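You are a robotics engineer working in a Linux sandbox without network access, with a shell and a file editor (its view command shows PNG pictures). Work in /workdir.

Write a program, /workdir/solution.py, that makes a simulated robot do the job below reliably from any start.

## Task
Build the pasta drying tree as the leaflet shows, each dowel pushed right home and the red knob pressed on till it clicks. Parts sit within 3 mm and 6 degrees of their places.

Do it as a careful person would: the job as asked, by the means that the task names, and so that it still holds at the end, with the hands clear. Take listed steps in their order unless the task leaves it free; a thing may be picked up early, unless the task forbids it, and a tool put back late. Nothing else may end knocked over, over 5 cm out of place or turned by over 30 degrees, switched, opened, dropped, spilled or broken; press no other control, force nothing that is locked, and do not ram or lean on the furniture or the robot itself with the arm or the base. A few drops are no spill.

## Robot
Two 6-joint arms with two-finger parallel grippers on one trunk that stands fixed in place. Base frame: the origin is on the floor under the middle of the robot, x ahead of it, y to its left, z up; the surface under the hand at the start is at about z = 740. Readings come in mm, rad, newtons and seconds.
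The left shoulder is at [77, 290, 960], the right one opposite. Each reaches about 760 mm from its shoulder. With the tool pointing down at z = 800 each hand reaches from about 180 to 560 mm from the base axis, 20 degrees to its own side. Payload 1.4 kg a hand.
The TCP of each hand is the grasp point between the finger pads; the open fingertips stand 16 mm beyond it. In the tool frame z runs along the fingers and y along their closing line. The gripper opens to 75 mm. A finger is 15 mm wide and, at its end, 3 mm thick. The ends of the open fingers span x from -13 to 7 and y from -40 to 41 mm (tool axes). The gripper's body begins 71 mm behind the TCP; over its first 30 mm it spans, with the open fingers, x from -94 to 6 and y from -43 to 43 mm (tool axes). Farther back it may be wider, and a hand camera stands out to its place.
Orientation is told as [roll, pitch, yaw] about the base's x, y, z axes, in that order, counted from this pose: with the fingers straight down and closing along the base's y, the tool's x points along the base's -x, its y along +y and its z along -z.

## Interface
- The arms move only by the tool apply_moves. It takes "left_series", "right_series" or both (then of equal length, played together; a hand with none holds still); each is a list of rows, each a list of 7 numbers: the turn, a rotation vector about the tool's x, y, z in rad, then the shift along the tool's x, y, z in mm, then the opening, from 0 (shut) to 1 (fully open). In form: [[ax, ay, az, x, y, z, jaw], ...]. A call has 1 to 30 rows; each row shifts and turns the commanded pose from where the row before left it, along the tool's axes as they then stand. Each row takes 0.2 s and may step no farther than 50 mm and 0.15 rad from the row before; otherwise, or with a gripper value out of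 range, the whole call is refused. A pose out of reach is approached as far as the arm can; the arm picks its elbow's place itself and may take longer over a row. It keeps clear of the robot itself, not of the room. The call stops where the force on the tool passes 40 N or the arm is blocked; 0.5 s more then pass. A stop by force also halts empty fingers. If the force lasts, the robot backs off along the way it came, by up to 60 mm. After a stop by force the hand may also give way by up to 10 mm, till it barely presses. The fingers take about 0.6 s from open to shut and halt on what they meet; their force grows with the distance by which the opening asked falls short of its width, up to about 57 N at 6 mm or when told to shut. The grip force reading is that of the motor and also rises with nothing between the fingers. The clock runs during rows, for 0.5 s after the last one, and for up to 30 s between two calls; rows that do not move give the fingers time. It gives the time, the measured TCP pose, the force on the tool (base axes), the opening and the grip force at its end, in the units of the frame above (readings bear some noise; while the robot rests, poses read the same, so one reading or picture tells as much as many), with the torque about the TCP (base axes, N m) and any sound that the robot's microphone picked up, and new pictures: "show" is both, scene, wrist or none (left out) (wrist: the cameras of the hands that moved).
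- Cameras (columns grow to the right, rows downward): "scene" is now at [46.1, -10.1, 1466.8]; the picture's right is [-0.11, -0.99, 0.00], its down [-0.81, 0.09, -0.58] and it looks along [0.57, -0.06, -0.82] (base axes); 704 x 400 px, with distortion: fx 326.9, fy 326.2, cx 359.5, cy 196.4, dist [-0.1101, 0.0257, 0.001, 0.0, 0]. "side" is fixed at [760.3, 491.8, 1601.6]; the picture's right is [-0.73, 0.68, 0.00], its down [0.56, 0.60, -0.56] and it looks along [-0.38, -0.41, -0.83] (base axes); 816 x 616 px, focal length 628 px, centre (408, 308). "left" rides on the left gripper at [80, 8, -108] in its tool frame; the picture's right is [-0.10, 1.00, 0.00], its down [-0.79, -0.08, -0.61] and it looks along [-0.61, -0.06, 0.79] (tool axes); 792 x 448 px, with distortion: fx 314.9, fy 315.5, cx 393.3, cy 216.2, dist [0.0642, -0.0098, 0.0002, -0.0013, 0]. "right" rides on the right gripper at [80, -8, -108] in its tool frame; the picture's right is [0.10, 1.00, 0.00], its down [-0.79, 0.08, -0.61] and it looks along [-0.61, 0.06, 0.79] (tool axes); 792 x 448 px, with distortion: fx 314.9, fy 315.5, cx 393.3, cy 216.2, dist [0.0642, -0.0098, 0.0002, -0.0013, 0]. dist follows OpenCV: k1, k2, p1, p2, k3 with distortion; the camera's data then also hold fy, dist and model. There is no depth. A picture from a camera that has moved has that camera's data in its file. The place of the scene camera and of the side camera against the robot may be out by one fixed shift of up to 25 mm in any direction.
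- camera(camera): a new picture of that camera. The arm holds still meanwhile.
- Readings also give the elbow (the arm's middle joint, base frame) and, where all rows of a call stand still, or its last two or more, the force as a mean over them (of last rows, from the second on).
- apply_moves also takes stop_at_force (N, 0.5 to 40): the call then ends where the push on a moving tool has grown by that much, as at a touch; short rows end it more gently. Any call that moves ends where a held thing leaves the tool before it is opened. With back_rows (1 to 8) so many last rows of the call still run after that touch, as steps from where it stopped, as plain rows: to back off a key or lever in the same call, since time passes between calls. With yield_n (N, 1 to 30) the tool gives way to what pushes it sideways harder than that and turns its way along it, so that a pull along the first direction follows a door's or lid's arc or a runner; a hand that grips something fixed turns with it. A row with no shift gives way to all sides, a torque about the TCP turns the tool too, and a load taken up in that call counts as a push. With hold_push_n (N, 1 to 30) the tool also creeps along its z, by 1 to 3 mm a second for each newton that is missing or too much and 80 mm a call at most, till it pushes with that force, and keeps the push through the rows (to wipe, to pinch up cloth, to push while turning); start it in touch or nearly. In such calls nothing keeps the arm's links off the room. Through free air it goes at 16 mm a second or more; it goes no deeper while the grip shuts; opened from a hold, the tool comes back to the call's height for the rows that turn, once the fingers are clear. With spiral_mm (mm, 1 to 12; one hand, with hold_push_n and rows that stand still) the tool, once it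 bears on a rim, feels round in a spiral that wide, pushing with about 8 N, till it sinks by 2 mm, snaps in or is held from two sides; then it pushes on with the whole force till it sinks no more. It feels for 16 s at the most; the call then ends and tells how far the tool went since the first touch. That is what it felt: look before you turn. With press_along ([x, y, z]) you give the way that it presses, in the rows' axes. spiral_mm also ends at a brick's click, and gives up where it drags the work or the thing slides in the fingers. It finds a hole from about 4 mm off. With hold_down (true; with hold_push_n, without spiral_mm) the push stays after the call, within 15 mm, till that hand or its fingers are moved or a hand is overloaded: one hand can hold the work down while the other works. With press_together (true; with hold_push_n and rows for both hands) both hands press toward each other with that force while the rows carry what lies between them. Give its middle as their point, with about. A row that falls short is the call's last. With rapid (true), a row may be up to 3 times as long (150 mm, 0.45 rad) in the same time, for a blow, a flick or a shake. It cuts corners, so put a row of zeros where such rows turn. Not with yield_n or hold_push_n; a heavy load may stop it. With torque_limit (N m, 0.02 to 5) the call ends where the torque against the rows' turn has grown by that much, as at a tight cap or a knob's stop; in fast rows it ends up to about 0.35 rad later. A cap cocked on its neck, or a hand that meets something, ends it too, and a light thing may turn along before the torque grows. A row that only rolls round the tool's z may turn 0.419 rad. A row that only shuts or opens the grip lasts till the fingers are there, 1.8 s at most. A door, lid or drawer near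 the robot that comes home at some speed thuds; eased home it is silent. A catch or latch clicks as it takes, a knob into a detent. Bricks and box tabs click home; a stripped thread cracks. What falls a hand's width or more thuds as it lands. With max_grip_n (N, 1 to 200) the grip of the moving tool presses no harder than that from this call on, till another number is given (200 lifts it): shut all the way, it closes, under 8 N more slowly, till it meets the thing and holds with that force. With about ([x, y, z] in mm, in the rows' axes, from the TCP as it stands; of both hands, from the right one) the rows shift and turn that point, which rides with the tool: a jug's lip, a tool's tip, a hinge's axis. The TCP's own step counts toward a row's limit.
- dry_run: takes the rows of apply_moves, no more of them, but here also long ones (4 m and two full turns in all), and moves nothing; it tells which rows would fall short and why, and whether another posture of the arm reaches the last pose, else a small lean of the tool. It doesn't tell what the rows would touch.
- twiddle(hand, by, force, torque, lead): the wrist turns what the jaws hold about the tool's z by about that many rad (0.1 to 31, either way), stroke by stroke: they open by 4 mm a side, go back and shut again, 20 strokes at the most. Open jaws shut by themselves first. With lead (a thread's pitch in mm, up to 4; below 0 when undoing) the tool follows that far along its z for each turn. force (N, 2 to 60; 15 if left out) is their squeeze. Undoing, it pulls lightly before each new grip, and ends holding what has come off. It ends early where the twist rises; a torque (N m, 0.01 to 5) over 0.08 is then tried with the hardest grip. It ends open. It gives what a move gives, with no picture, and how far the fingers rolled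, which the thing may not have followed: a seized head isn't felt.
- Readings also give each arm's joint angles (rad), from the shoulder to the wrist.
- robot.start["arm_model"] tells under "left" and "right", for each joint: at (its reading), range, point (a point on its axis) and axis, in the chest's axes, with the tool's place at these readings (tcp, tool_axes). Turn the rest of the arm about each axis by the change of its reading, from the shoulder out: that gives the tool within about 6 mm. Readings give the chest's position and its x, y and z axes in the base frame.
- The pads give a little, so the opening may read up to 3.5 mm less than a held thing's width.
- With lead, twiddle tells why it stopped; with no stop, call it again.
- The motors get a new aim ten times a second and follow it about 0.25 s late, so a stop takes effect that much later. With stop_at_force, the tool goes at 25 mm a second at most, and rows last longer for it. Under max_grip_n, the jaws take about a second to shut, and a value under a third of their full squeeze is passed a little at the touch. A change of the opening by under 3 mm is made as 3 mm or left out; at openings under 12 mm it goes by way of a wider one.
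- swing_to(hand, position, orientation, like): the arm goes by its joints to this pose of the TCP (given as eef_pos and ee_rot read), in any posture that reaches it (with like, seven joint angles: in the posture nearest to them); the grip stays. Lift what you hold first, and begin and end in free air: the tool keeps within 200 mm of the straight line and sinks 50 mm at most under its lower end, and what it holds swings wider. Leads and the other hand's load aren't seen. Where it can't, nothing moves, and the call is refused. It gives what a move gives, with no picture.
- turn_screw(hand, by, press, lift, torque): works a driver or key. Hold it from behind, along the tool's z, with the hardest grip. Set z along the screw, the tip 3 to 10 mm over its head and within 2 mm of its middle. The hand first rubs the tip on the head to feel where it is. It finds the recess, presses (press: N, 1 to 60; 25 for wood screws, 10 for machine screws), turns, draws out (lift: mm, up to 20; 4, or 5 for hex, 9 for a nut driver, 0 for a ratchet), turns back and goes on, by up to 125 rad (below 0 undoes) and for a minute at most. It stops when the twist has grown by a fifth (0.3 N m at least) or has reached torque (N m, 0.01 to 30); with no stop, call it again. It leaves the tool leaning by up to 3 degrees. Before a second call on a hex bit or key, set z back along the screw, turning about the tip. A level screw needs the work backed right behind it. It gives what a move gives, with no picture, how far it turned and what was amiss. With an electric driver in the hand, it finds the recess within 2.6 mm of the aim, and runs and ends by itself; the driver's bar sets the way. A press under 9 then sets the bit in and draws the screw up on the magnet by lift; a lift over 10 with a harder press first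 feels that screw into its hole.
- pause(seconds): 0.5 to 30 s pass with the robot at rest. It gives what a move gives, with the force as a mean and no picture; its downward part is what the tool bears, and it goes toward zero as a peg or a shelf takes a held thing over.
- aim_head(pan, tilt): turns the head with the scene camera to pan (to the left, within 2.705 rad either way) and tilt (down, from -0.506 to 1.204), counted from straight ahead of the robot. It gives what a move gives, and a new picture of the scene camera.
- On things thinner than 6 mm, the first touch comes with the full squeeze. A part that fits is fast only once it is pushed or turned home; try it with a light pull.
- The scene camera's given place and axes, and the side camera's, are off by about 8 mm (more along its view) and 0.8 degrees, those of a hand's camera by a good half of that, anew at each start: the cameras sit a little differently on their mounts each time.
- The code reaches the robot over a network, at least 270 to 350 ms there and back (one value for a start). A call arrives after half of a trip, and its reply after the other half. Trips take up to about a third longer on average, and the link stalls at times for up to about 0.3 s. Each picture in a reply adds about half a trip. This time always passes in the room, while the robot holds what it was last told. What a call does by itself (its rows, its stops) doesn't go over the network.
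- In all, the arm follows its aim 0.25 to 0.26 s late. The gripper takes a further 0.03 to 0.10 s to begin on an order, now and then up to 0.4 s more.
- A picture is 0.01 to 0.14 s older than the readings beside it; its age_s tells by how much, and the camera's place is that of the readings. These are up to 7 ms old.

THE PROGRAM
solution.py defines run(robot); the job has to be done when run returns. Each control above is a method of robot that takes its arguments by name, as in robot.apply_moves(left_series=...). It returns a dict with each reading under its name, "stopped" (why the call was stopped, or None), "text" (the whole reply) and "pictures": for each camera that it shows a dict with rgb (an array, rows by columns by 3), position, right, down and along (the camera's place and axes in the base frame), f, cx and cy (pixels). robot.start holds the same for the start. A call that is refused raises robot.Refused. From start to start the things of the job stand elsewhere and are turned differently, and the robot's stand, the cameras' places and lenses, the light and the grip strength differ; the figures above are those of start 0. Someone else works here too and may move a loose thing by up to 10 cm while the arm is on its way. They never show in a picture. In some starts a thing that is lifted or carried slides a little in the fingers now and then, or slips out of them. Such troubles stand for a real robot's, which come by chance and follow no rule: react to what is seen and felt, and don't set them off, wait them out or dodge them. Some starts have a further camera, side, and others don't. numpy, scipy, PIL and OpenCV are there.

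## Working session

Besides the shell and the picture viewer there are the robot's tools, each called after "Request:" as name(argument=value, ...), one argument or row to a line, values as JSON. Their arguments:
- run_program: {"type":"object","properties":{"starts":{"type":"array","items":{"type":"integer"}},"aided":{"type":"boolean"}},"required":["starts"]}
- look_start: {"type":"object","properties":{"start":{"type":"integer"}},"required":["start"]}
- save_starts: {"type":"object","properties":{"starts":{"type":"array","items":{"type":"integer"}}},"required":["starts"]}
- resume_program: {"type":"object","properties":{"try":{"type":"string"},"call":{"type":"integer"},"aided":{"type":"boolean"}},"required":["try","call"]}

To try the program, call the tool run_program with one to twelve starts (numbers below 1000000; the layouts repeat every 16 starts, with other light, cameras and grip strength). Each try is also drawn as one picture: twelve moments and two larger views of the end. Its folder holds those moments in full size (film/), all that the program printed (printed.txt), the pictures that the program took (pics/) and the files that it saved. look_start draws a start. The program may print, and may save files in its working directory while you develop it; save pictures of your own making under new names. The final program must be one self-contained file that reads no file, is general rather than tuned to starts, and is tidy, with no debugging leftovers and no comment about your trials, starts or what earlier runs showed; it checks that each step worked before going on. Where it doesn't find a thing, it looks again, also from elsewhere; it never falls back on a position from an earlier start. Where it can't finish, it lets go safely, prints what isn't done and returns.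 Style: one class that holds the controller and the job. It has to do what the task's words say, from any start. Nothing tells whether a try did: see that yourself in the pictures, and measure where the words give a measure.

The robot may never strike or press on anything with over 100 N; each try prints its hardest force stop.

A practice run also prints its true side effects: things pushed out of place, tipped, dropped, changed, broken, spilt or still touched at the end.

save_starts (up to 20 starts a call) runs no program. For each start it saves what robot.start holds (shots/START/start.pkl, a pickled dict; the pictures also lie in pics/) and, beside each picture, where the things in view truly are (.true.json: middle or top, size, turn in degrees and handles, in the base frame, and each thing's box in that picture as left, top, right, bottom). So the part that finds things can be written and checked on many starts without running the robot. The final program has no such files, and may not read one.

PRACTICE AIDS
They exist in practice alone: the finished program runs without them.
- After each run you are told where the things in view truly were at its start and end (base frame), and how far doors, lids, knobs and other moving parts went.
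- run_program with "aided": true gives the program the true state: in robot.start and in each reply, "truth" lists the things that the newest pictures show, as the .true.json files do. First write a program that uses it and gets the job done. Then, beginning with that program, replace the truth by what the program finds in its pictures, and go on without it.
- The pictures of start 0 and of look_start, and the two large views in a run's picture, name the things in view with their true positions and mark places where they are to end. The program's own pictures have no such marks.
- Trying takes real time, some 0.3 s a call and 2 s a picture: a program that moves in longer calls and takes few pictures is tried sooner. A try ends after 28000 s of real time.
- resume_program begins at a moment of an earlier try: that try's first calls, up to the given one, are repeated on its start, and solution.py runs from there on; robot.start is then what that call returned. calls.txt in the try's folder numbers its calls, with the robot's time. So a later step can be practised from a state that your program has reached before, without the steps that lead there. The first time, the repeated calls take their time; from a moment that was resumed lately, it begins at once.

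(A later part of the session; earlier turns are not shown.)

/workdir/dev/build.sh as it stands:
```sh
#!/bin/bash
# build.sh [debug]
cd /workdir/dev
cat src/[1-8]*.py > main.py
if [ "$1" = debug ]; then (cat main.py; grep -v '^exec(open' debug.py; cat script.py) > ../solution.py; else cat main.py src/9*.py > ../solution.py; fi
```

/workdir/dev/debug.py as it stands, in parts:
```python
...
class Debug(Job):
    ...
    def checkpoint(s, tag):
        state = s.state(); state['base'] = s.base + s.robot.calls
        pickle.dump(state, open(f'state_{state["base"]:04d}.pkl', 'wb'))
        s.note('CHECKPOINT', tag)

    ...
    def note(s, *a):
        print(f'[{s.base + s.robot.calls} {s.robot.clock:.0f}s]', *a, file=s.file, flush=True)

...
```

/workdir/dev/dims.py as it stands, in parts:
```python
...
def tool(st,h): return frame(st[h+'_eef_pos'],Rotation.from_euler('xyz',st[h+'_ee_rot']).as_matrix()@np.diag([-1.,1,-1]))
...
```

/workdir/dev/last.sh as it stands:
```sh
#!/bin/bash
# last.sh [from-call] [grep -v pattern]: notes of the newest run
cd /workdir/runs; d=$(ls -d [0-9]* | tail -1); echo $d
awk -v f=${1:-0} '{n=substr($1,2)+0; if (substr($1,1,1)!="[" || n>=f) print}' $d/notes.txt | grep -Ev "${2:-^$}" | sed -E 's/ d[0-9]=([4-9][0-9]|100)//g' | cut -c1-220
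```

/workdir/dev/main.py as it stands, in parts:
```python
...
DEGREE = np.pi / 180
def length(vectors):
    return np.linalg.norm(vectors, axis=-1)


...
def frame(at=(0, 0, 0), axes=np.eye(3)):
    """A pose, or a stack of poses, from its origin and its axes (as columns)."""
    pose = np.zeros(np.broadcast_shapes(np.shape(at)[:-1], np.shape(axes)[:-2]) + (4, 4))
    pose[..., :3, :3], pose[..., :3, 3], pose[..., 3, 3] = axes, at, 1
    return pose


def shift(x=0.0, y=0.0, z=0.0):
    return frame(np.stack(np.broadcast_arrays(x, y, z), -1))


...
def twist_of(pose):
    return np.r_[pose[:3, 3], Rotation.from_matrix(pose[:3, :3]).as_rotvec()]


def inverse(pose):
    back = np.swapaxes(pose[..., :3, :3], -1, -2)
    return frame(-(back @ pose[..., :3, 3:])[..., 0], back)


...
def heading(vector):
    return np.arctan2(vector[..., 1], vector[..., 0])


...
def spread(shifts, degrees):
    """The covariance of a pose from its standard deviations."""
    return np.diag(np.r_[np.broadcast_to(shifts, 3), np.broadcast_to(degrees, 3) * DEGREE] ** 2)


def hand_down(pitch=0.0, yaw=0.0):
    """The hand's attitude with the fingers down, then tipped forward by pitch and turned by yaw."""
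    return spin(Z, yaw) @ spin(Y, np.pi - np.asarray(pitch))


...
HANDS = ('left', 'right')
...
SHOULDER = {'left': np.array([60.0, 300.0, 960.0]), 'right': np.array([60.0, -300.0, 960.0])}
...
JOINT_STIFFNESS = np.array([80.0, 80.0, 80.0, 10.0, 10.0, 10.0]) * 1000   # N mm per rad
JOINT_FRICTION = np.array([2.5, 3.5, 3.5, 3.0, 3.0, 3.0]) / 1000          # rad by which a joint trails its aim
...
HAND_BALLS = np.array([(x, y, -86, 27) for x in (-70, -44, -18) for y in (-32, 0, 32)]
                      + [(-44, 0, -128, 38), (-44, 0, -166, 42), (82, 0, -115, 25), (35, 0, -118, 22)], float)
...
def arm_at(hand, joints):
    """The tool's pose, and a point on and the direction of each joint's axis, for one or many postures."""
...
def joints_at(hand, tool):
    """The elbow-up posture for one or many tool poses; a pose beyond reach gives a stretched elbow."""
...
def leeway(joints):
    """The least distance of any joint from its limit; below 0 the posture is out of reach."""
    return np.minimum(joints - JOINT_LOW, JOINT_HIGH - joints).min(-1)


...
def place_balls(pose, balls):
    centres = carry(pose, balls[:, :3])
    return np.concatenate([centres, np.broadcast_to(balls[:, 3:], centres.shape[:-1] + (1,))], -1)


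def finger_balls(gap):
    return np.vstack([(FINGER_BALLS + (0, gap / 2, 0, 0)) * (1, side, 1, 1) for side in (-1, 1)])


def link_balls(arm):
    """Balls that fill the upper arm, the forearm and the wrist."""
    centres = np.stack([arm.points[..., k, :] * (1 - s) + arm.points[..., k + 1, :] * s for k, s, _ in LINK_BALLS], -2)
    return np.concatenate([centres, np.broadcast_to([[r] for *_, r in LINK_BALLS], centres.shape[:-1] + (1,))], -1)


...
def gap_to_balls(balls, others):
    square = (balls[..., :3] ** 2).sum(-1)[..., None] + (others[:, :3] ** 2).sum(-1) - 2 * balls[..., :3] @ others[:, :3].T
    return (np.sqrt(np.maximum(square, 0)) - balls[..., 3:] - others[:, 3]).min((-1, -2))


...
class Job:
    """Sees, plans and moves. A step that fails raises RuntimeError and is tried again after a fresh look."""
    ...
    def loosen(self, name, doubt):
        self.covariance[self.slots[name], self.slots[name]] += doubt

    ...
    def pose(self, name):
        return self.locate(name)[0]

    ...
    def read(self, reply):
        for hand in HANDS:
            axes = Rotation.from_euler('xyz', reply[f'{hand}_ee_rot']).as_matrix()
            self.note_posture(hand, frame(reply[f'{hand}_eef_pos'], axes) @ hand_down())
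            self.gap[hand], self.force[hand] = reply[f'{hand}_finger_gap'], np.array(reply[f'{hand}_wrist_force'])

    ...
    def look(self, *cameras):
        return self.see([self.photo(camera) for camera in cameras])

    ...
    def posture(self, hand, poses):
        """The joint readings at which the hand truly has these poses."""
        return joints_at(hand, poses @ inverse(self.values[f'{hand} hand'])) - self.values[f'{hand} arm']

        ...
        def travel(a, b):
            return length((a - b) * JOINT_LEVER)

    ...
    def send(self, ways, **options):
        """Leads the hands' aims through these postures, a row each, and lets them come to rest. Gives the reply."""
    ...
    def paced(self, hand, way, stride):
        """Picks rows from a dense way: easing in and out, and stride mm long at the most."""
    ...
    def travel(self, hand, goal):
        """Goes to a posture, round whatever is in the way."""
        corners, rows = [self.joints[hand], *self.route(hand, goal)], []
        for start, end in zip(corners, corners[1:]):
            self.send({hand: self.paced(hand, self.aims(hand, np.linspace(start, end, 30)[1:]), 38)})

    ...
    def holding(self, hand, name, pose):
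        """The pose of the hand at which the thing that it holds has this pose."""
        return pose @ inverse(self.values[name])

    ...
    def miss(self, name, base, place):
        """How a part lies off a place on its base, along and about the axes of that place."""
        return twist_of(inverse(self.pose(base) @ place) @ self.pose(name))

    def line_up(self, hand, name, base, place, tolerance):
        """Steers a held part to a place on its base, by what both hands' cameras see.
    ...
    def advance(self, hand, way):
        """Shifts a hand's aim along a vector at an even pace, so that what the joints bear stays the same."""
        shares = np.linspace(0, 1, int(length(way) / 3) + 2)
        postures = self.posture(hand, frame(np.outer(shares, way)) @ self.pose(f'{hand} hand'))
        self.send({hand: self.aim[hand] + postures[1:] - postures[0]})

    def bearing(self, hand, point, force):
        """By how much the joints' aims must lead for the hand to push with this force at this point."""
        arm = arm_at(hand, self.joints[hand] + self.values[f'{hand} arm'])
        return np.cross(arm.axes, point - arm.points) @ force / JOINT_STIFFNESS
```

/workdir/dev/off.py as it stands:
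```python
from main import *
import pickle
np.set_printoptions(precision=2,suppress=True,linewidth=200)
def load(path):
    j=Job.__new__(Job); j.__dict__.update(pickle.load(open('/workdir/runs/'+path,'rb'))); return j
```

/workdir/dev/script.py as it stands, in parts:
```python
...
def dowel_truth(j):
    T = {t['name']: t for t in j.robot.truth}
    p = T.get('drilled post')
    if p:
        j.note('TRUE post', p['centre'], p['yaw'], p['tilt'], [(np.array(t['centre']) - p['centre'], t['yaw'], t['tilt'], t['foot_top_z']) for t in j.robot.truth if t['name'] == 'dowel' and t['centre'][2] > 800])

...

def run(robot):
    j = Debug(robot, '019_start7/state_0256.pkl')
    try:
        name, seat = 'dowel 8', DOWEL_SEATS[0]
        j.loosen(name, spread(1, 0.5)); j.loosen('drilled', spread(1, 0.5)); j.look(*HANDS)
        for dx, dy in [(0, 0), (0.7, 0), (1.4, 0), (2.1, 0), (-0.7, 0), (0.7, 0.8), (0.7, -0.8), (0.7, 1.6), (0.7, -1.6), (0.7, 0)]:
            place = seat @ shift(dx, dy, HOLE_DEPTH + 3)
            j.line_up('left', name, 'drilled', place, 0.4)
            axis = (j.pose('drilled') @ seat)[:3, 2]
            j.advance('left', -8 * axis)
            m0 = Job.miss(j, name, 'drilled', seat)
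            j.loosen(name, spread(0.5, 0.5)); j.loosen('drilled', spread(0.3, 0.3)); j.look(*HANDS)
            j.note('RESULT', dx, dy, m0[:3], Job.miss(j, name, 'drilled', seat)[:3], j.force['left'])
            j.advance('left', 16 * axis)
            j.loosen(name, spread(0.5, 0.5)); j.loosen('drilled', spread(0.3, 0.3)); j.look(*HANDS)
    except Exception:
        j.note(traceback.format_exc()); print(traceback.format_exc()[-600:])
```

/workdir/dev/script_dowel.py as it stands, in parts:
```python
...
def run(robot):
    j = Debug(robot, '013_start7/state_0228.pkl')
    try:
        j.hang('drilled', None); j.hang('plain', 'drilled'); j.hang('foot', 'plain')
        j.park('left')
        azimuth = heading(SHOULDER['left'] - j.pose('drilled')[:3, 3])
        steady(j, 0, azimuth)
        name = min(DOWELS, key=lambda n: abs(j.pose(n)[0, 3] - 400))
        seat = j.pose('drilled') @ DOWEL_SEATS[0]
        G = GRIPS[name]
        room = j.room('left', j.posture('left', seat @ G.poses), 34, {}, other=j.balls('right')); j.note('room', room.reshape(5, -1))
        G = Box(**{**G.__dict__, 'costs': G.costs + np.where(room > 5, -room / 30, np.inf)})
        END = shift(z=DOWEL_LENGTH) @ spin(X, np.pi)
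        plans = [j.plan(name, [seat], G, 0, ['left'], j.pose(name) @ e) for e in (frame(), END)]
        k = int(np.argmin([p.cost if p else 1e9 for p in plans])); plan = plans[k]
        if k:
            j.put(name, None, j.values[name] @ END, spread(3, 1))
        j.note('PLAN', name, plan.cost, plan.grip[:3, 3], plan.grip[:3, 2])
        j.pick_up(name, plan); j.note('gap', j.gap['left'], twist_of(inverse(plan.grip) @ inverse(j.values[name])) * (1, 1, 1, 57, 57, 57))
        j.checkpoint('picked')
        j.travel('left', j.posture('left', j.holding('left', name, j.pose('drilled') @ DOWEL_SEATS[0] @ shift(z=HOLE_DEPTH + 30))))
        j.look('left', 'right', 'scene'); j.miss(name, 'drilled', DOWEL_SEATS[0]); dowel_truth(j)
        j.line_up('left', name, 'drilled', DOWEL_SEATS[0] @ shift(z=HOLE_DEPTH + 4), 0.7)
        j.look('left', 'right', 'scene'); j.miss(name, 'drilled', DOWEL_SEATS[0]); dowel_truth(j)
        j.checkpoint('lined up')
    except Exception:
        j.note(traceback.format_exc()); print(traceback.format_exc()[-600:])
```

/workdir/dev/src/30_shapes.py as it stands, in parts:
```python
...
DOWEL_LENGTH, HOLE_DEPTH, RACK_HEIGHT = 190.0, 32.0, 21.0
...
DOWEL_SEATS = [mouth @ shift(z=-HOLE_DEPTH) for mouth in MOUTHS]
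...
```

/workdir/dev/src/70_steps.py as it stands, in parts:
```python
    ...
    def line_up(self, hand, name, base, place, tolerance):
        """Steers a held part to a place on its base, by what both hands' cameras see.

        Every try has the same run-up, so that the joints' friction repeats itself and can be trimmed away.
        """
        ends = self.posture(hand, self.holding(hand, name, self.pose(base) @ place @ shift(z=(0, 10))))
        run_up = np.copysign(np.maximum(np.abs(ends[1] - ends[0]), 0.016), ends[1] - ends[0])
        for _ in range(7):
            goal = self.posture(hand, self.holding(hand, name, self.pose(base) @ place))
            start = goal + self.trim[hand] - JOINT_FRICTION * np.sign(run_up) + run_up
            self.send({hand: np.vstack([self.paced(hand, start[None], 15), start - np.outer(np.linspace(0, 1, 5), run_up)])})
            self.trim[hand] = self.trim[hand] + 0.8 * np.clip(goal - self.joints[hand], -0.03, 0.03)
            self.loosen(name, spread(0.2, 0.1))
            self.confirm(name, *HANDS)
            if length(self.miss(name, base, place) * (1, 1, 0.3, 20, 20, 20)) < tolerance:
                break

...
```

```bash
cd /workdir/dev; ./last.sh 240 'see lr.*[0-9] $' | cut -d']' -f2- | sed 's/array//;s/TRUE post//'
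```

```text
020_start7
 miss dowel 8 [-1.47  0.56  0.15] [0.15 0.13 0.07]
 miss dowel 8 [0.41 0.39 0.64] [ 0.14 -0.03  0.24]
 miss dowel 8 [ 1.59 -0.14 -1.52] [-0.11 -0.23  0.03]
 miss dowel 8 [-0.56  0.51  0.69] [-0.13  0.15  0.16]
 miss dowel 8 [-0.13  0.03  0.38] [0.16 0.03 0.03]
 RESULT 0 0 [-1.27  0.11 30.97] [-1.06  0.08 31.62] [-2.1  4.   0.6]
 miss dowel 8 [-0.16 -0.16 -0.52] [-0.22  0.07  0.3 ]
 RESULT 0.7 0 [ 0.46 -0.74 28.23] [ 0.38 -0.19 28.45] [ 0.1  0.7 -1. ]
 miss dowel 8 [-1.57  1.34  1.19] [0.12 0.13 0.36]
 miss dowel 8 [-0.15 -0.33 -0.99] [-0.12  0.2   0.22]
 miss dowel 8 [ 0.14 -0.    0.22] [-0.03  0.13 -0.06]
 RESULT 1.4 0 [ 0.72 -0.34 28.61] [ 0.28 -0.08 28.9 ] [-0.2  1.  -0.7]
 miss dowel 8 [ 1.82  0.55 -0.05] [ 0.04 -0.36 -0.06]
 miss dowel 8 [-0.59  0.96  0.44] [0.05 0.07 0.09]
 miss dowel 8 [ 0.14 -0.65 -0.32] [-0.12  0.03  0.  ]
 miss dowel 8 [-0.12  0.74 -0.32] [ 0.3  -0.05  0.19]
 miss dowel 8 [ 0.35 -0.44 -0.34] [ 0.04 -0.15  0.09]
 miss dowel 8 [-0.64  0.49 -0.48] [-0.03  0.28  0.18]
 miss dowel 8 [ 0.52 -0.78  0.04] [-0.02  0.02  0.2 ]
 RESULT 2.1 0 [-0.3  -0.51 29.05] [ 0.02 -0.16 29.05] [-0.5 -0.4  0.3]
 miss dowel 8 [0.22 1.34 0.32] [ 0.07 -0.17  0.18]
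 miss dowel 8 [-0.98  0.14  0.33] [-0.12  0.17  0.06]
 miss dowel 8 [ 0.6  -0.52  0.28] [-0.14 -0.    0.3 ]
 miss dowel 8 [-0.3   0.38 -0.06] [-0.09 -0.    0.29]
 miss dowel 8 [-0.1  -0.31  0.46] [ 0.16 -0.08  0.23]
 RESULT -0.7 0 [-1.47 -0.5  31.13] [-1.15 -0.43 31.56] [-2.3  2.9  1.9]
 miss dowel 8 [-0.27 -0.63 -0.11] [-0.22  0.17  0.1 ]
 miss dowel 8 [ 0.76  1.04 -0.4 ] [ 0.31 -0.18 -0.02]
 miss dowel 8 [0.88 0.11 0.24] [-0.15 -0.13 -0.  ]
 miss dowel 8 [-0.45  0.36  0.02] [0.19 0.06 0.23]
 miss dowel 8 [-0.32 -0.1   0.88] [0.03 0.1  0.22]
 miss dowel 8 [-0.27 -0.86  0.01] [-0.1   0.12  0.08]
 miss dowel 8 [-0.39 -0.76 -0.06] [-0.16 -0.03  0.18]
 RESULT 0.7 0.8 [ 0.09  0.86 27.54] [ 0.23 -0.15 27.52] [0.1 0.7 0.2]
 miss dowel 8 [ 0.32 -1.23  0.82] [-0.27  0.11 -0.15]
 miss dowel 8 [-0.72  1.36 -0.53] [ 0.36  0.02 -0.01]
 miss dowel 8 [ 1.5  -0.26  0.24] [-0.06 -0.19  0.08]
 miss dowel 8 [-0.91  0.79 -0.01] [-0.01 -0.04  0.15]
 miss dowel 8 [-0.1  -0.05 -0.02] [ 0.   -0.02  0.24]
 RESULT 0.7 -0.8 [ 0.1   0.03 28.01] [ 0.31  0.06 28.05] [-1.4  0.4 -0.2]
 miss dowel 8 [ 0.17 -1.88 -1.03] [ 0.    0.12 -0.06]
 miss dowel 8 [-0.76  0.63  0.77] [ 0.11  0.2  -0.05]
 miss dowel 8 [0.3  0.02 0.3 ] [-0.16 -0.21  0.08]
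 RESULT 0.7 1.6 [-0.35  1.96 30.76] [-0.38  1.87 30.98] [-2.4  1.5  0.8]
 miss dowel 8 [ 0.08 -1.23  0.09] [-0.28  0.07  0.32]
 miss dowel 8 [ 0.87  0.61 -1.47] [-0.01 -0.12  0.  ]
 miss dowel 8 [-0.98 -0.55  1.22] [-0.03  0.2   0.12]
 miss dowel 8 [0.05 0.35 0.84] [ 0.07 -0.01  0.16]
 miss dowel 8 [-0.78 -0.43 -0.32] [ 0.03  0.22 -0.1 ]
 miss dowel 8 [-0.16  0.92 -0.24] [ 0.18  0.04 -0.09]
 miss dowel 8 [ 0.93 -0.23 -0.72] [-0.27 -0.23  0.29]
 RESULT 0.7 -1.6 [ 0.69  0.25 28.  ] [ 0.43 -0.2  28.64] [ 0.5 -0.3  0.1]
 miss dowel 8 [-0.58 -0.25  0.17] [ 0.02  0.08 -0.08]
 miss dowel 8 [-0.2  -0.12 -0.24] [-0.06  0.14 -0.06]
 RESULT 0.7 0 [-0.03 -0.28 27.75] [ 0.02 -0.18 27.97] [-1.4  0.5  0.3]
```

```bash
cd /workdir/dev; python3 - <<'E'
s=open('script.py').read()
head=s[:s.index('def run(robot)')]
open('script.py','w').write(head+'''
def run(robot):
    j = Debug(robot, '019_start7/state_0256.pkl')
    try:
        name, seat, hand = 'dowel 8', DOWEL_SEATS[0], 'left'
        j.loosen(name, spread(1, 0.5)); j.loosen('drilled', spread(1, 0.5)); j.look(*HANDS)
        random = np.random.default_rng(0)
        far = j.pose('drilled') @ seat @ shift(z=HOLE_DEPTH + 10)
        for back, rows, least in ((10, 4, 0.016), (10, 2, 0.016), (10, 1, 0.016), (20, 4, 0.03), (20, 2, 0.03), (10, 2, 0.0)):
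            ends = j.posture(hand, j.holding(hand, name, far @ shift(z=(0, back))))
            run_up = np.copysign(np.maximum(np.abs(ends[1] - ends[0]), least), ends[1] - ends[0])
            errs = []
            for k in range(10):
                place = far @ shift(*random.normal(0, 0.8, 3))
                goal = j.posture(hand, j.holding(hand, name, place))
                start = goal + j.trim[hand] - JOINT_FRICTION * np.sign(run_up) + run_up
                j.send({hand: np.vstack([j.paced(hand, start[None], 15), start - np.outer(np.linspace(0, 1, rows + 1), run_up)])})
                errs.append(twist_of(inverse(place) @ j.pose(name))[:3])
            j.note('RUNUP', back, rows, least, np.mean(errs, 0), np.std(errs, 0))
        def report(tag):
            j.loosen(name, spread(0.5, 0.5)); j.loosen('drilled', spread(0.3, 0.3))
            j.look(*HANDS); j.note(tag, j.force['left'], j.force['right']); j.miss(name, 'drilled', seat); dowel_truth(j)
        j.line_up('left', name, 'drilled', seat @ shift(1.3, 0, HOLE_DEPTH + 3), 0.7)
        home = j.pose('drilled') @ seat
        axis, point = home[:3, 2], home[:3, 3]
        for z in (8, 8, 8, 8, 5):
            j.advance('left', -z * axis); report(f'by {z}'); j.checkpoint('in')
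        base = {h: j.aim[h].copy() for h in HANDS}
        for f in (2, 4, 7, 10, 14, 18):
            r = j.send({h: j.paced(h, (base[h] + j.bearing(h, point, sign * f * axis))[None], 6) for h, sign in (('left', -1), ('right', 1))})
            for h in HANDS:
                j.loosen(h + ' hand', spread(1.5, 0.7))
            report(f'f{f}')
    except Exception:
        j.note(traceback.format_exc()); print(traceback.format_exc()[-600:])
''')
E
./build.sh debug
```

```text
(no output)
```

Request:
resume_program(
  try="019_start7",
  call=256,
  aided=true,
)

```text
start 7: the program ran to its end; ended at 642 s after 110 calls; force stops 0; side effects: dt head is still touched; dt arm4 is still touched; picture: runs/021_start7/film.png
truly, at the start (base frame, mm): pegged foot bar middle [445.0, 172.0, 768.0], turned -161.0 degrees; cross bar middle [511.0, -222.0, 755.0], turned -117.0 degrees; plain post middle [289.0, 24.0, 800.0], turned -126.0 degrees; drilled post middle [236.0, -247.0, 828.0], turned -137.0 degrees; dowel middle [233.0, 371.0, 761.0], turned -94.0 degrees; dowel middle [272.0, 368.0, 761.0], turned -94.0 degrees; dowel middle [312.0, 366.0, 761.0], turned -94.0 degrees; dowel middle [352.0, 363.0, 761.0], turned -94.0 degrees; dowel middle [392.0, 360.0, 761.0], turned -94.0 degrees; dowel middle [432.0, 358.0, 761.0], turned -94.0 degrees; dowel middle [472.0, 355.0, 761.0], turned -94.0 degrees; dowel middle [512.0, 353.0, 761.0], turned -94.0 degrees; top knob middle [360.0, -371.0, 758.0], turned 38.0 degrees; dowel rest middle [372.0, 362.0, 751.0], turned -94.0 degrees
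truly, at the end (base frame, mm): pegged foot bar middle [410.0, -21.0, 768.0], turned -135.0 degrees; cross bar middle [410.0, -21.0, 755.0], turned 44.0 degrees; plain post middle [411.0, -21.0, 831.0], turned -134.0 degrees; drilled post middle [411.0, -21.0, 954.0], turned -133.0 degrees; dowel middle [233.0, 371.0, 761.0], turned -94.0 degrees; dowel middle [272.0, 368.0, 761.0], turned -94.0 degrees; dowel middle [312.0, 366.0, 761.0], turned -94.0 degrees; dowel middle [352.0, 363.0, 761.0], turned -94.0 degrees; dowel middle [335.0, 51.0, 900.0], turned 136.0 degrees; dowel middle [432.0, 358.0, 761.0], turned -94.0 degrees; dowel middle [472.0, 355.0, 761.0], turned -94.0 degrees; dowel middle [512.0, 353.0, 761.0], turned -94.0 degrees; top knob middle [360.0, -371.0, 758.0], turned 38.0 degrees; dowel rest middle [372.0, 362.0, 751.0], turned -94.0 degrees; leaflet middle [726.0, 240.0, 873.0], turned -82.0 degrees
```

```bash
cd /workdir/dev; ./last.sh 240 'see lr.*[0-9] $' | sed 's/array//;s/TRUE post//'
```

```text
021_start7
[268 467s] RUNUP 10 4 0.016 [-0.88  0.6   0.76] [0.42 0.36 0.45]
[278 488s] RUNUP 10 2 0.016 [-0.95  0.1   0.92] [0.41 0.27 0.27]
[288 507s] RUNUP 10 1 0.016 [-1.22  0.26  0.71] [0.43 0.49 0.39]
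[298 534s] RUNUP 20 4 0.03 [-1.75  0.12  0.53] [0.46 0.88 0.26]
[308 557s] RUNUP 20 2 0.03 [-1.76  0.57 -0.08] [0.45 0.38 0.42]
[318 577s] RUNUP 10 2 0.0 [-1.84  0.69  0.42] [0.36 0.43 0.35]
[321 579s] miss dowel 8 [-1.62  1.29  1.52] [-0.06  0.31  0.51]
[324 583s] miss dowel 8 [-0.47 -0.7  -0.01] [ 0.05  0.02 -0.02]
[327 588s] miss dowel 8 [ 2.73  0.99 -1.77] [ 0.28 -0.45  0.06]
[330 592s] miss dowel 8 [-1.55 -0.39  1.87] [0.03 0.1  0.15]
[333 596s] miss dowel 8 [-0.45  0.02  0.62] [-0.1   0.03  0.3 ]
[336 599s] by 8 [ 0.4 -0.3  0.5] [-0.8 -0.6  0.2]
[336 599s] miss dowel 8 [ 0.27 -0.2  28.61] [-0.08  0.23  0.34]
[336 599s]  [408.0, -18.0, 954.0] -133.0 0 [(([-81.,  76., -44.]), 136.0, 1, [904.0, 915.0])]
[336 599s] CHECKPOINT in
[339 602s] by 8 [-3.1  3.1  0.6] [-0.2 -0.5  0.8]
[339 602s] miss dowel 8 [ 0.34 -0.15 24.74] [-0.21  0.24  0.42]
[339 602s]  [409.0, -18.0, 954.0] -133.0 0 [(([-79.,  73., -44.]), 136.0, 1, [904.0, 915.0])]
[339 602s] CHECKPOINT in
[342 606s] see lr cross=100 d8=24 drilled=82 foot=91 knob=91 plain=77 MISSED dowel 8
[342 606s] by 8 [-3.8  4.1  1.4] [-0.7 -3.2 -0.3]
[342 606s] miss dowel 8 [-8.39  0.03 24.2 ] [-0.25  2.    0.48]
[342 606s]  [409.0, -19.0, 954.0] -133.0 0 [(([-78.,  73., -48.]), 136.0, 2, [898.0, 914.0])]
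[342 606s] CHECKPOINT in
[345 610s] see lr cross=87 d8=29 drilled=81 foot=94 knob=97 plain=67 MISSED dowel 8
[345 610s] by 8 [-4.5  4.5  1.7] [ 0.6 -0.4  1.6]
[345 610s] miss dowel 8 [-15.53   0.15  23.74] [-0.41  3.55  0.44]
[345 610s]  [410.0, -20.0, 954.0] -134.0 0 [(([-78.,  73., -50.]), 136.0, 4, [893.0, 915.0])]
[345 610s] CHECKPOINT in
[348 614s] see lr cross=62 d8=28 drilled=82 foot=97 knob=93 plain=85 MISSED dowel 8
[348 614s] by 5 [-3.8  4.5  0. ] [ 0.7 -0.3  1. ]
[348 614s] miss dowel 8 [-21.06   0.22  23.43] [-0.42  4.54  0.39]
[348 614s]  [410.0, -20.0, 954.0] -134.0 0 [(([-77.,  73., -53.]), 136.0, 5, [888.0, 915.0])]
[348 614s] CHECKPOINT in
[351 618s] see lr cross=59 d8=23 drilled=80 foot=95 knob=94 plain=89 MISSED dowel 8
[351 618s] f2 [-4.2  4.9  0.2] [ 2.3 -2.3  0.8]
[351 618s] miss dowel 8 [-22.11   0.45  23.11] [-0.61  4.86  0.02]
[351 618s]  [411.0, -21.0, 954.0] -134.0 0 [(([-77.,  73., -53.]), 136.0, 5, [888.0, 915.0])]
[354 622s] see lr cross=59 d8=20 drilled=79 foot=95 knob=88 plain=93 MISSED dowel 8
[354 622s] f4 [-3.5  4.3  1.3] [ 3.  -4.1 -0.1]
[354 622s] miss dowel 8 [-22.27   0.51  23.05] [-0.52  4.87 -0.02]
[354 622s]  [411.0, -21.0, 954.0] -134.0 0 [(([-77.,  73., -53.]), 136.0, 5, [888.0, 915.0])]
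[357 626s] see lr cross=59 d8=22 drilled=79 foot=92 knob=92 plain=87 MISSED dowel 8
[357 626s] f7 [-7.6  6.6 -0.2] [ 6.1 -5.8  1.2]
[357 626s] miss dowel 8 [-22.58   0.57  22.96] [-0.63  4.87 -0.15]
[357 626s]  [412.0, -21.0, 954.0] -134.0 0 [(([-78.,  72., -53.]), 136.0, 6, [887.0, 915.0])]
[360 631s] see lr cross=59 d8=20 drilled=83 foot=94 knob=96 plain=86 MISSED dowel 8
[360 631s] f10 [-9.   7.5  0.3] [ 7.7 -7.4  0.8]
[360 631s] miss dowel 8 [-22.76   0.64  22.76] [-0.63  4.9  -0.21]
[360 631s]  [412.0, -21.0, 954.0] -134.0 0 [(([-77.,  72., -53.]), 136.0, 6, [887.0, 915.0])]
[363 636s] see lr cross=59 d8=16 drilled=82 foot=92 knob=92 plain=86 MISSED dowel 8
[363 636s] f14 [-12.   10.3  -2.9] [ 8.1 -9.3 -0.6]
[363 636s] miss dowel 8 [-22.96   0.63  22.  ] [-0.7   4.82 -0.32]
[363 636s]  [411.0, -21.0, 954.0] -134.0 0 [(([-76.,  72., -53.]), 136.0, 6, [886.0, 915.0])]
[366 640s] see lr cross=60 d8=16 drilled=77 foot=94 knob=93 plain=82 MISSED dowel 8
[366 640s] f18 [-15.9  13.7  -0.6] [ 12.3 -12.4  -0.1]
[366 640s] miss dowel 8 [-23.07   0.81  21.97] [-0.73  4.87 -0.5 ]
[366 640s]  [411.0, -21.0, 954.0] -133.0 1 [(([-76.,  72., -54.]), 136.0, 6, [886.0, 915.0])]
```

```bash
cd /workdir/dev; python3 - <<'E'
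s=open('script.py').read()
head=s[:s.index('def run(robot)')]
open('script.py','w').write(head+'''
def run(robot):
    j = Debug(robot, '021_start7/state_0339.pkl')
    try:
        name, seat, hand = 'dowel 8', DOWEL_SEATS[0], 'left'
        def report(tag):
            j.loosen(name, spread(1, 1)); j.loosen('drilled', spread(0.3, 0.3))
            j.look(*HANDS); j.note(tag, j.force['left'], j.force['right']); j.miss(name, 'drilled', seat); dowel_truth(j)
        home = j.pose('drilled') @ seat
        axis, point = home[:3, 2], home[:3, 3]
        base = {h: j.aim[h].copy() for h in HANDS}
        for f in (3, 6, 9, 12, 15, 18, 21, 24, 27):
            r = j.send({h: j.paced(h, (base[h] + j.bearing(h, point, sign * f * axis))[None], 6) for h, sign in (('left', -1), ('right', 1))})
            for h in HANDS:
                j.loosen(h + ' hand', spread(1.5, 0.7))
            report(f'f{f}'); j.note(j.aim['left'] - j.joints['left'], j.aim['right'] - j.joints['right'], length(arm_at('left', j.aim['left']).tool[:3, 3] - arm_at('left', j.joints['left']).tool[:3, 3]))
    except Exception:
        j.note(traceback.format_exc()); print(traceback.format_exc()[-600:])
''')
E
./build.sh debug
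```

```text
(no output)
```

Request:
resume_program(
  try="021_start7",
  call=339,
  aided=true,
)

```text
start 7: the program ran to its end; ended at 639 s after 25 calls; force stops 0; side effects: dt head is still touched; dt arm4 is still touched; picture: runs/022_start7/film.png
truly, at the start (base frame, mm): pegged foot bar middle [445.0, 172.0, 768.0], turned -161.0 degrees; cross bar middle [511.0, -222.0, 755.0], turned -117.0 degrees; plain post middle [289.0, 24.0, 800.0], turned -126.0 degrees; drilled post middle [236.0, -247.0, 828.0], turned -137.0 degrees; dowel middle [233.0, 371.0, 761.0], turned -94.0 degrees; dowel middle [272.0, 368.0, 761.0], turned -94.0 degrees; dowel middle [312.0, 366.0, 761.0], turned -94.0 degrees; dowel middle [352.0, 363.0, 761.0], turned -94.0 degrees; dowel middle [392.0, 360.0, 761.0], turned -94.0 degrees; dowel middle [432.0, 358.0, 761.0], turned -94.0 degrees; dowel middle [472.0, 355.0, 761.0], turned -94.0 degrees; dowel middle [512.0, 353.0, 761.0], turned -94.0 degrees; top knob middle [360.0, -371.0, 758.0], turned 38.0 degrees; dowel rest middle [372.0, 362.0, 751.0], turned -94.0 degrees
truly, at the end (base frame, mm): pegged foot bar middle [402.0, -11.0, 768.0], turned -132.0 degrees; cross bar middle [402.0, -11.0, 755.0], turned 47.0 degrees; plain post middle [401.0, -9.0, 831.0], turned -132.0 degrees; drilled post middle [401.0, -8.0, 957.0], turned -132.0 degrees; dowel middle [233.0, 371.0, 761.0], turned -94.0 degrees; dowel middle [272.0, 368.0, 761.0], turned -94.0 degrees; dowel middle [312.0, 366.0, 761.0], turned -94.0 degrees; dowel middle [352.0, 363.0, 761.0], turned -94.0 degrees; dowel middle [339.0, 49.0, 914.0], turned 137.0 degrees; dowel middle [432.0, 358.0, 761.0],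 turned -94.0 degrees; dowel middle [472.0, 355.0, 761.0], turned -94.0 degrees; dowel middle [512.0, 353.0, 761.0], turned -94.0 degrees; top knob middle [360.0, -371.0, 758.0], turned 38.0 degrees; dowel rest middle [372.0, 362.0, 751.0], turned -94.0 degrees; leaflet middle [726.0, 240.0, 873.0], turned -82.0 degrees
Traceback (most recent call last):
  File "solution.py", line 1358, in run
    r = j.send({h: j.paced(h, (base[h] + j.bearing(h, point, sign * f * axis))[None], 6) for h, sign in (('left', -1), ('right', 1))})
  File "solution.py", line 986, in send
    raise RuntimeError(f'a move was stopped: {reply["stopped"]}')
RuntimeError: a move was stopped: stopped in row 6 (left hand): the arm was blocked; the commanded pose is now the measured one
```

```bash
cd /workdir/dev; ./last.sh 240 'see lr.*[0-9] $' | cut -d']' -f2- | sed 's/array//;s/TRUE post//'
```

```text
022_start7
 f3 [-3.7  3.8  0.6] [ 1.6 -1.9  0.1]
 miss dowel 8 [ 0.04 -0.1  24.81] [-0.01  0.43  0.5 ]
  [409.0, -18.0, 954.0] -133.0 0 [(([-79.,  73., -44.]), 137.0, 1, [904.0, 916.0])]
 [-0.01  0.01 -0.02 -0.09 -0.01  0.  ] [ 0.02  0.01 -0.    0.01 -0.07  0.  ] 29.221020812785046
 f6 [-6.5  6.3  0.8] [ 5.5 -4.4  0.7]
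 miss dowel 8 [ 0.05 -0.09 24.83] [-0.06  0.34  0.63]
  [409.0, -18.0, 954.0] -133.0 0 [(([-78.,  73., -44.]), 137.0, 1, [904.0, 916.0])]
 [-0.01  0.01 -0.03 -0.15 -0.01  0.  ] [ 0.03  0.01  0.    0.02 -0.12  0.03] 50.25531505448771
 f9 [-7.4  6.9  0.6] [ 5.  -6.5  0.3]
 miss dowel 8 [ 0.06 -0.11 24.66] [-0.22  0.18  0.76]
  [409.0, -19.0, 954.0] -133.0 1 [(([-78.,  74., -44.]), 136.0, 1, [904.0, 916.0])]
 [-0.01  0.   -0.04 -0.21 -0.01  0.  ] [ 0.05  0.01  0.01  0.03 -0.17  0.05] 71.20586099483393
 f12 [-9.1  9.4 -0.2] [ 8.2 -8.6 -0.2]
 miss dowel 8 [ 0.07 -0.11 24.36] [-0.31  0.07  0.91]
  [409.0, -19.0, 954.0] -133.0 1 [(([-78.,  74., -44.]), 136.0, 1, [904.0, 915.0])]
 [-0.01  0.   -0.06 -0.27 -0.01  0.  ] [ 0.07  0.01  0.01  0.04 -0.22  0.07] 92.60670477187932
 f15 [-10.3   9.8  -0.7] [10.4 -9.9  0.5]
 miss dowel 8 [ 0.23 -0.08 21.26] [-0.57 -0.05  0.89]
  [409.0, -18.0, 954.0] -133.0 0 [(([-76.,  71., -45.]), 136.0, 1, [904.0, 914.0])]
 [-0.01 -0.01 -0.07 -0.32 -0.    0.  ] [ 0.08  0.01  0.01  0.05 -0.28  0.1 ] 112.21191796727904
 f18 [-10.7   9.5  -2.5] [ 10.9 -11.3   1.3]
 miss dowel 8 [ 0.63 -0.08 15.95] [-1.5  -0.04  1.06]
  [407.0, -16.0, 954.0] -132.0 0 [(([-71.,  67., -45.]), 136.0, 1, [904.0, 915.0])]
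 [-0.01 -0.01 -0.08 -0.37 -0.    0.  ] [ 0.09  0.01  0.02  0.06 -0.33  0.13] 131.03361883595147
 f21 [-13.4  11.7  -1.8] [ 14.2 -13.1  -0.4]
 miss dowel 8 [ 0.62 -0.16 10.64] [-2.39  0.3   1.16]
  [405.0, -14.0, 954.0] -132.0 0 [(([-67.,  64., -44.]), 136.0, 1, [905.0, 916.0])]
 [-0.01 -0.02 -0.09 -0.42  0.    0.01] [ 0.11  0.01  0.02  0.07 -0.37  0.15] 149.4501157011472
 f24 [-14.4  13.7  -2.3] [ 16.2 -15.1   0.8]
 miss dowel 8 [ 0.71 -0.38  7.23] [-2.58  0.16  1.42]
  [404.0, -13.0, 954.0] -132.0 0 [(([-65.,  61., -43.]), 137.0, 1, [905.0, 917.0])]
 [-0.01 -0.02 -0.1  -0.48  0.    0.01] [ 0.12  0.01  0.02  0.09 -0.42  0.16] 169.01162170698169
 TEXT ["left joints allow a turn about the tool's z of: [2.094, -2.094]", "right joints allow a turn about the tool's z of: [2.094, -1.92]", 'stops so far: 1', 'stopped in row 6 (left hand): the arm was blocked
 Traceback (most recent call last):
  File "solution.py", line 1358, in run
 + j.bearing(h, point, sign * f * axis))[None], 6) for h, sign in (('left', -1), ('right', 1))})
  File "solution.py", line 986, in send
}')
RuntimeError: a move was stopped: stopped in row 6 (left hand): the arm was blocked; the commanded pose is now the measured one
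```

```bash
cd /workdir/dev; grep TEXT ../runs/022_start7/notes.txt | cut -c1-900; cat > t.py <<'E'
from off import *
def give(hand,pose,point,f):
    q=joints_at(hand,pose); a=arm_at(hand,q)
    d=np.cross(a.axes,point-a.points)@f/JOINT_STIFFNESS
    T=arm_at(hand,q+25*d).tool
    return leeway(q),leeway(q+25*d),np.abs(25*d).max(),length(T[:3,3]-pose[:3,3]),length(twist_of(inverse(pose)@T)[3:])
np.set_printoptions(precision=2)
for post in ((410,-20),(470,-60)):
  for z in (910,1015):
    print('post',post,'z',z)
    for A in (60,75,90,105,120,137,160,180):
        u=np.array([np.cos(A*DEGREE),np.sin(A*DEGREE),0]); P=np.array([*post,z]); out=[]
        for p in (10,35,60):
            l=give('left',frame(P+120*u)@hand_down(p*DEGREE,(A+180)*DEGREE),P,-u)
            out.append('L%d: %s'%(p,'%.2f %3.0f'%l[2:4] if l[0]>0 and l[1]>0 else '   --   '))
        for dy in (-90,-135,-180):
          for p in (40,60):
            l=give('right',frame(P+30*Z)@hand_down(p*DEGREE,(A+dy+(0 if dy==-90 else 180))*DEGREE),P,u)
            out.append('R%d/%d: %s'%(dy,p,'%.2f %3.0f'%l[2:4] if l[0]>0 and l[1]>0 else '   --   '))
        print(A,' '.join(out))
E
python3 t.py
```

```text
[364 639s] TEXT ["left joints allow a turn about the tool's z of: [2.094, -2.094]", "right joints allow a turn about the tool's z of: [2.094, -1.92]", 'stops so far: 1', 'stopped in row 6 (left hand): the arm was blocked; the commanded pose is now the measured one']
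post (410, -20) z 910
60 L10: 0.43 140 L35:    --    L60:    --    R-90/40: 0.63 194 R-90/60: 0.56 160 R-135/40: 0.56 164 R-135/60: 0.45 121 R-180/40: 0.55 179 R-180/60: 0.42 145
75 L10: 0.41 137 L35: 0.40 122 L60:    --    R-90/40: 0.56 198 R-90/60: 0.50 183 R-135/40: 0.45 149 R-135/60:    --    R-180/40: 0.46 155 R-180/60: 0.33 117
90 L10: 0.36 143 L35: 0.36 119 L60: 0.28  86 R-90/40: 0.44 188 R-90/60: 0.39 185 R-135/40:    --    R-135/60:    --    R-180/40: 0.37 137 R-180/60: 0.28 102
105 L10: 0.46 159 L35: 0.37 135 L60: 0.23  87 R-90/40: 0.44 168 R-90/60: 0.43 168 R-135/40:    --    R-135/60:    --    R-180/40: 0.44 132 R-180/60:    --   
120 L10: 0.56 176 L35: 0.50 165 L60: 0.34 120 R-90/40: 0.47 150 R-90/60: 0.45 148 R-135/40:    --    R-135/60:    --    R-180/40: 0.46 133 R-180/60:    --   
137 L10: 0.61 184 L35: 0.56 183 L60: 0.40 148 R-90/40: 0.47 147 R-90/60: 0.45 145 R-135/40:    --    R-135/60:    --    R-180/40:    --    R-180/60:    --   
160 L10: 0.54 171 L35: 0.46 155 L60: 0.31 107 R-90/40: 0.41 164 R-90/60: 0.41 161 R-135/40:    --    R-135/60:    --    R-180/40:    --    R-180/60:    --   
180 L10: 0.37 148 L35: 0.34 122 L60: 0.25  83 R-90/40: 0.55 172 R-90/60: 0.48 155 R-135/40:    --    R-135/60:    --    R-180/40:    --    R-180/60:    --   
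post (410, -20) z 1015
60 L10:    --    L35:    --    L60:    --    R-90/40:    --    R-90/60: 0.56 140 R-135/40:    --    R-135/60: 0.45 103 R-180/40: 0.55 153 R-180/60: 0.42 121
75 L10:    --    L35:    --    L60:    --    R-90/40: 0.56 178 R-90/60: 0.50 164 R-135/40:    --    R-135/60:    --    R-180/40: 0.46 137 R-180/60: 0.33 101
90 L10:    --    L35: 0.36 114 L60: 0.28  84 R-90/40: 0.44 174 R-90/60: 0.39 170 R-135/40:    --    R-135/60:    --    R-180/40: 0.37 128 R-180/60: 0.28  96
105 L10: 0.46 145 L35: 0.37 121 L60: 0.23  77 R-90/40: 0.44 161 R-90/60: 0.43 160 R-135/40:    --    R-135/60:    --    R-180/40:    --    R-180/60:    --   
120 L10: 0.56 156 L35: 0.50 142 L60: 0.34  98 R-90/40: 0.47 149 R-90/60: 0.45 147 R-135/40:    --    R-135/60:    --    R-180/40:    --    R-180/60:    --   
137 L10: 0.61 162 L35: 0.56 156 L60: 0.40 119 R-90/40: 0.47 147 R-90/60: 0.45 144 R-135/40:    --    R-135/60:    --    R-180/40:    --    R-180/60:    --   
160 L10: 0.54 152 L35: 0.46 135 L60: 0.31  89 R-90/40: 0.41 159 R-90/60: 0.41 153 R-135/40:    --    R-135/60:    --    R-180/40:    --    R-180/60:    --   
180 L10:    --    L35: 0.34 114 L60: 0.25  79 R-90/40:    --    R-90/60: 0.48 145 R-135/40:    --    R-135/60:    --    R-180/40:    --    R-180/60:    --   
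post (470, -60) z 910
60 L10:    --    L35:    --    L60:    --    R-90/40: 0.60 197 R-90/60: 0.53 176 R-135/40: 0.51 154 R-135/60:    --    R-180/40: 0.51 167 R-180/60: 0.38 131
75 L10:    --    L35: 0.40 141 L60:    --    R-90/40: 0.50 196 R-90/60: 0.44 189 R-135/40:    --    R-135/60:    --    R-180/40: 0.39 147 R-180/60: 0.28 110
90 L10: 0.36 154 L35: 0.36 134 L60: 0.26 100 R-90/40: 0.42 182 R-90/60: 0.42 181 R-135/40:    --    R-135/60:    --    R-180/40: 0.41 139 R-180/60:    --   
105 L10: 0.46 161 L35: 0.38 143 L60: 0.25  99 R-90/40: 0.46 164 R-90/60: 0.45 163 R-135/40:    --    R-135/60:    --    R-180/40: 0.46 140 R-180/60:    --   
120 L10: 0.56 171 L35: 0.50 166 L60: 0.34 125 R-90/40: 0.47 153 R-90/60: 0.45 151 R-135/40:    --    R-135/60:    --    R-180/40:    --    R-180/60:    --   
137 L10: 0.61 178 L35: 0.55 183 L60: 0.40 150 R-90/40: 0.46 158 R-90/60: 0.44 157 R-135/40:    --    R-135/60:    --    R-180/40:    --    R-180/60:    --   
160 L10: 0.55 170 L35: 0.48 162 L60: 0.33 120 R-90/40: 0.45 172 R-90/60: 0.39 164 R-135/40:    --    R-135/60:    --    R-180/40:    --    R-180/60:    --   
180 L10: 0.40 156 L35: 0.32 136 L60: 0.22  96 R-90/40:    --    R-90/60: 0.52 147 R-135/40:    --    R-135/60:    --    R-180/40:    --    R-180/60:    --   
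post (470, -60) z 1015
60 L10:    --    L35:    --    L60:    --    R-90/40:    --    R-90/60: 0.53 156 R-135/40:    --    R-135/60:    --    R-180/40: 0.51 145 R-180/60: 0.38 111
75 L10:    --    L35:    --    L60:    --    R-90/40: 0.50 179 R-90/60: 0.44 172 R-135/40:    --    R-135/60:    --    R-180/40: 0.39 134 R-180/60: 0.28 100
90 L10:    --    L35: 0.36 128 L60: 0.26  98 R-90/40: 0.42 172 R-90/60: 0.42 170 R-135/40:    --    R-135/60:    --    R-180/40: 0.41 133 R-180/60:    --   
105 L10:    --    L35: 0.38 128 L60: 0.25  88 R-90/40: 0.46 160 R-90/60: 0.45 159 R-135/40:    --    R-135/60:    --    R-180/40:    --    R-180/60:    --   
120 L10:    --    L35: 0.50 142 L60: 0.34 103 R-90/40: 0.47 153 R-90/60: 0.45 151 R-135/40:    --    R-135/60:    --    R-180/40:    --    R-180/60:    --   
137 L10:    --    L35: 0.55 154 L60: 0.40 121 R-90/40: 0.46 157 R-90/60: 0.44 154 R-135/40:    --    R-135/60:    --    R-180/40:    --    R-180/60:    --   
160 L10:    --    L35: 0.48 140 L60: 0.33  99 R-90/40:    --    R-90/60: 0.39 156 R-135/40:    --    R-135/60:    --    R-180/40:    --    R-180/60:    --   
180 L10:    --    L35: 0.32 126 L60: 0.22  90 R-90/40:    --    R-90/60:    --    R-135/40:    --    R-135/60:    --    R-180/40:    --    R-180/60:    --   
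```

```bash
cd /workdir/dev; cat > t.py <<'E'
from off import *
j=load('021_start7/state_0339.pkl')
home=j.pose('drilled')@DOWEL_SEATS[0]; axis,point=home[:3,2],home[:3,3]
def balls(h,q,gap):
    a=arm_at(h,q); return np.vstack([place_balls(a.tool,np.vstack([finger_balls(gap),HAND_BALLS])),link_balls(a)])
for f in (0,3,6,9,12,15,18,21,24,27):
    q={h:j.aim[h]+j.bearing(h,point,s*f*axis) for h,s in(('left',-1),('right',1))}
    L,R=balls('left',q['left'],9),balls('right',q['right'],40); L0,R0=balls('left',j.joints['left'],9),balls('right',j.joints['right'],40)
    print(f,[round(gap_to_balls(a,b)) for a,b in((L,R),(L,R0),(L0,R))],arm_at('left',q['left']).tool[:3,3],arm_at('right',q['right']).tool[:3,3], q['left']-j.joints['left'])
E
python3 t.py
```

```text
0 [58, 59, 65] [309.81  82.93 914.48] [403.65 -19.57 949.92] [-0.01  0.02 -0.03 -0.   -0.01 -0.  ]
3 [38, 50, 55] [322.59  70.8  927.07] [389.12  -8.32 947.96] [-0.01  0.02 -0.04 -0.07 -0.01 -0.  ]
6 [18, 40, 44] [334.73  59.22 940.97] [374.     2.06 946.45] [-0.01  0.01 -0.05 -0.14 -0.01 -0.  ]
9 [1, 33, 32] [346.16  48.26 956.14] [358.37  11.55 945.43] [-0.01  0.01 -0.06 -0.2  -0.01 -0.  ]
12 [-6, 28, 20] [356.8   37.99 972.49] [342.3   20.11 944.91] [-0.01  0.01 -0.07 -0.27 -0.01  0.  ]
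15 [-8, 17, 9] [366.58  28.47 989.94] [325.89  27.72 944.89] [-0.01  0.01 -0.08 -0.33 -0.    0.  ]
18 [-10, 4, -2] [ 375.46   19.74 1008.4 ] [309.22  34.37 945.38] [-0.01  0.01 -0.1  -0.4  -0.    0.  ]
21 [-13, 6, -8] [ 383.36   11.88 1027.77] [292.37  40.04 946.39] [-0.01  0.   -0.11 -0.46  0.    0.  ]
24 [-5, 5, -9] [ 390.25    4.92 1047.95] [275.44  44.73 947.92] [-0.01  0.   -0.12 -0.53  0.    0.  ]
27 [9, 6, -4] [ 396.08   -1.1  1068.83] [258.51  48.44 949.97] [-0.01  0.   -0.13 -0.6   0.    0.  ]
```

```bash
cd /workdir/dev; python3 - <<'E'
s=open('script_dowel.py').read()
s=s.replace("azimuth = heading(SHOULDER['left'] - j.pose('drilled')[:3, 3])","azimuth = 95 * DEGREE")
i=s.index("        j.travel('left', j.posture('left', j.holding('left', name, j.pose('drilled') @ DOWEL_SEATS[0] @ shift(z=HOLE_DEPTH + 30))))")
s=s[:i]+'''        seat = DOWEL_SEATS[0]
        j.travel('left', j.posture('left', j.holding('left', name, j.pose('drilled') @ seat @ shift(z=HOLE_DEPTH + 25))))
        j.look(*HANDS)
        j.line_up('left', name, 'drilled', seat @ shift(1.2, 0, HOLE_DEPTH + 3), 0.8)
        j.advance('left', -9 * (j.pose('drilled') @ seat)[:3, 2])
        j.loosen(name, spread(1, 1)); j.look(*HANDS); j.miss(name, 'drilled', seat)
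        j.checkpoint('entered')
        push(j, name, seat)
    except Exception:
        j.note(traceback.format_exc()); print(traceback.format_exc()[-600:])

def push(j, name, seat):
    rest = j.pose('drilled'); home = rest @ seat; axis = home[:3, 2]
    for f in (3, 6, 9, 12, 14, 16, 18, 20, 22, 24, 26, 28, 30, 32, 34, 36):
        z = Job.miss(j, name, 'drilled', seat)[2]
        goals = {'left': j.holding('left', name, home @ shift(z=z - 3)), 'right': j.holding('right', 'drilled', rest)}
        r = j.send({h: j.paced(h, (j.posture(h, goals[h]) + j.trim[h] + j.bearing(h, home[:3, 3], sign * f * axis))[None], 8) for h, sign in (('left', -1), ('right', 1))})
        for h in HANDS:
            j.loosen(h + ' hand', spread(1.5, 0.7))
        j.loosen(name, spread(0.5, 0.5)); j.loosen('drilled', spread(0.3, 0.3))
        j.look(*HANDS); j.miss(name, 'drilled', seat); dowel_truth(j)
        j.note('f', f, j.force['left'] @ axis, j.force['right'] @ axis, j.aim['left'] - j.joints['left'], j.aim['right'] - j.joints['right'],
               [round(length(arm_at(h, j.aim[h]).tool[:3, 3] - arm_at(h, j.joints[h]).tool[:3, 3])) for h in HANDS])
'''
open('script.py','w').write(s)
s=open('src/70_steps.py').read()
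s=s.replace("for _ in range(7):","for attempt in range(7):").replace("self.trim[hand] + 0.8 * np.clip(goal - self.joints[hand], -0.03, 0.03)","self.trim[hand] + np.clip(goal - self.joints[hand], -0.03, 0.03) / (attempt + 1.2)").replace("np.linspace(0, 1, 5), run_up","(0, 0.5, 1), run_up")
open('src/70_steps.py','w').write(s)
E
./build.sh debug
```

```text
(no output)
```

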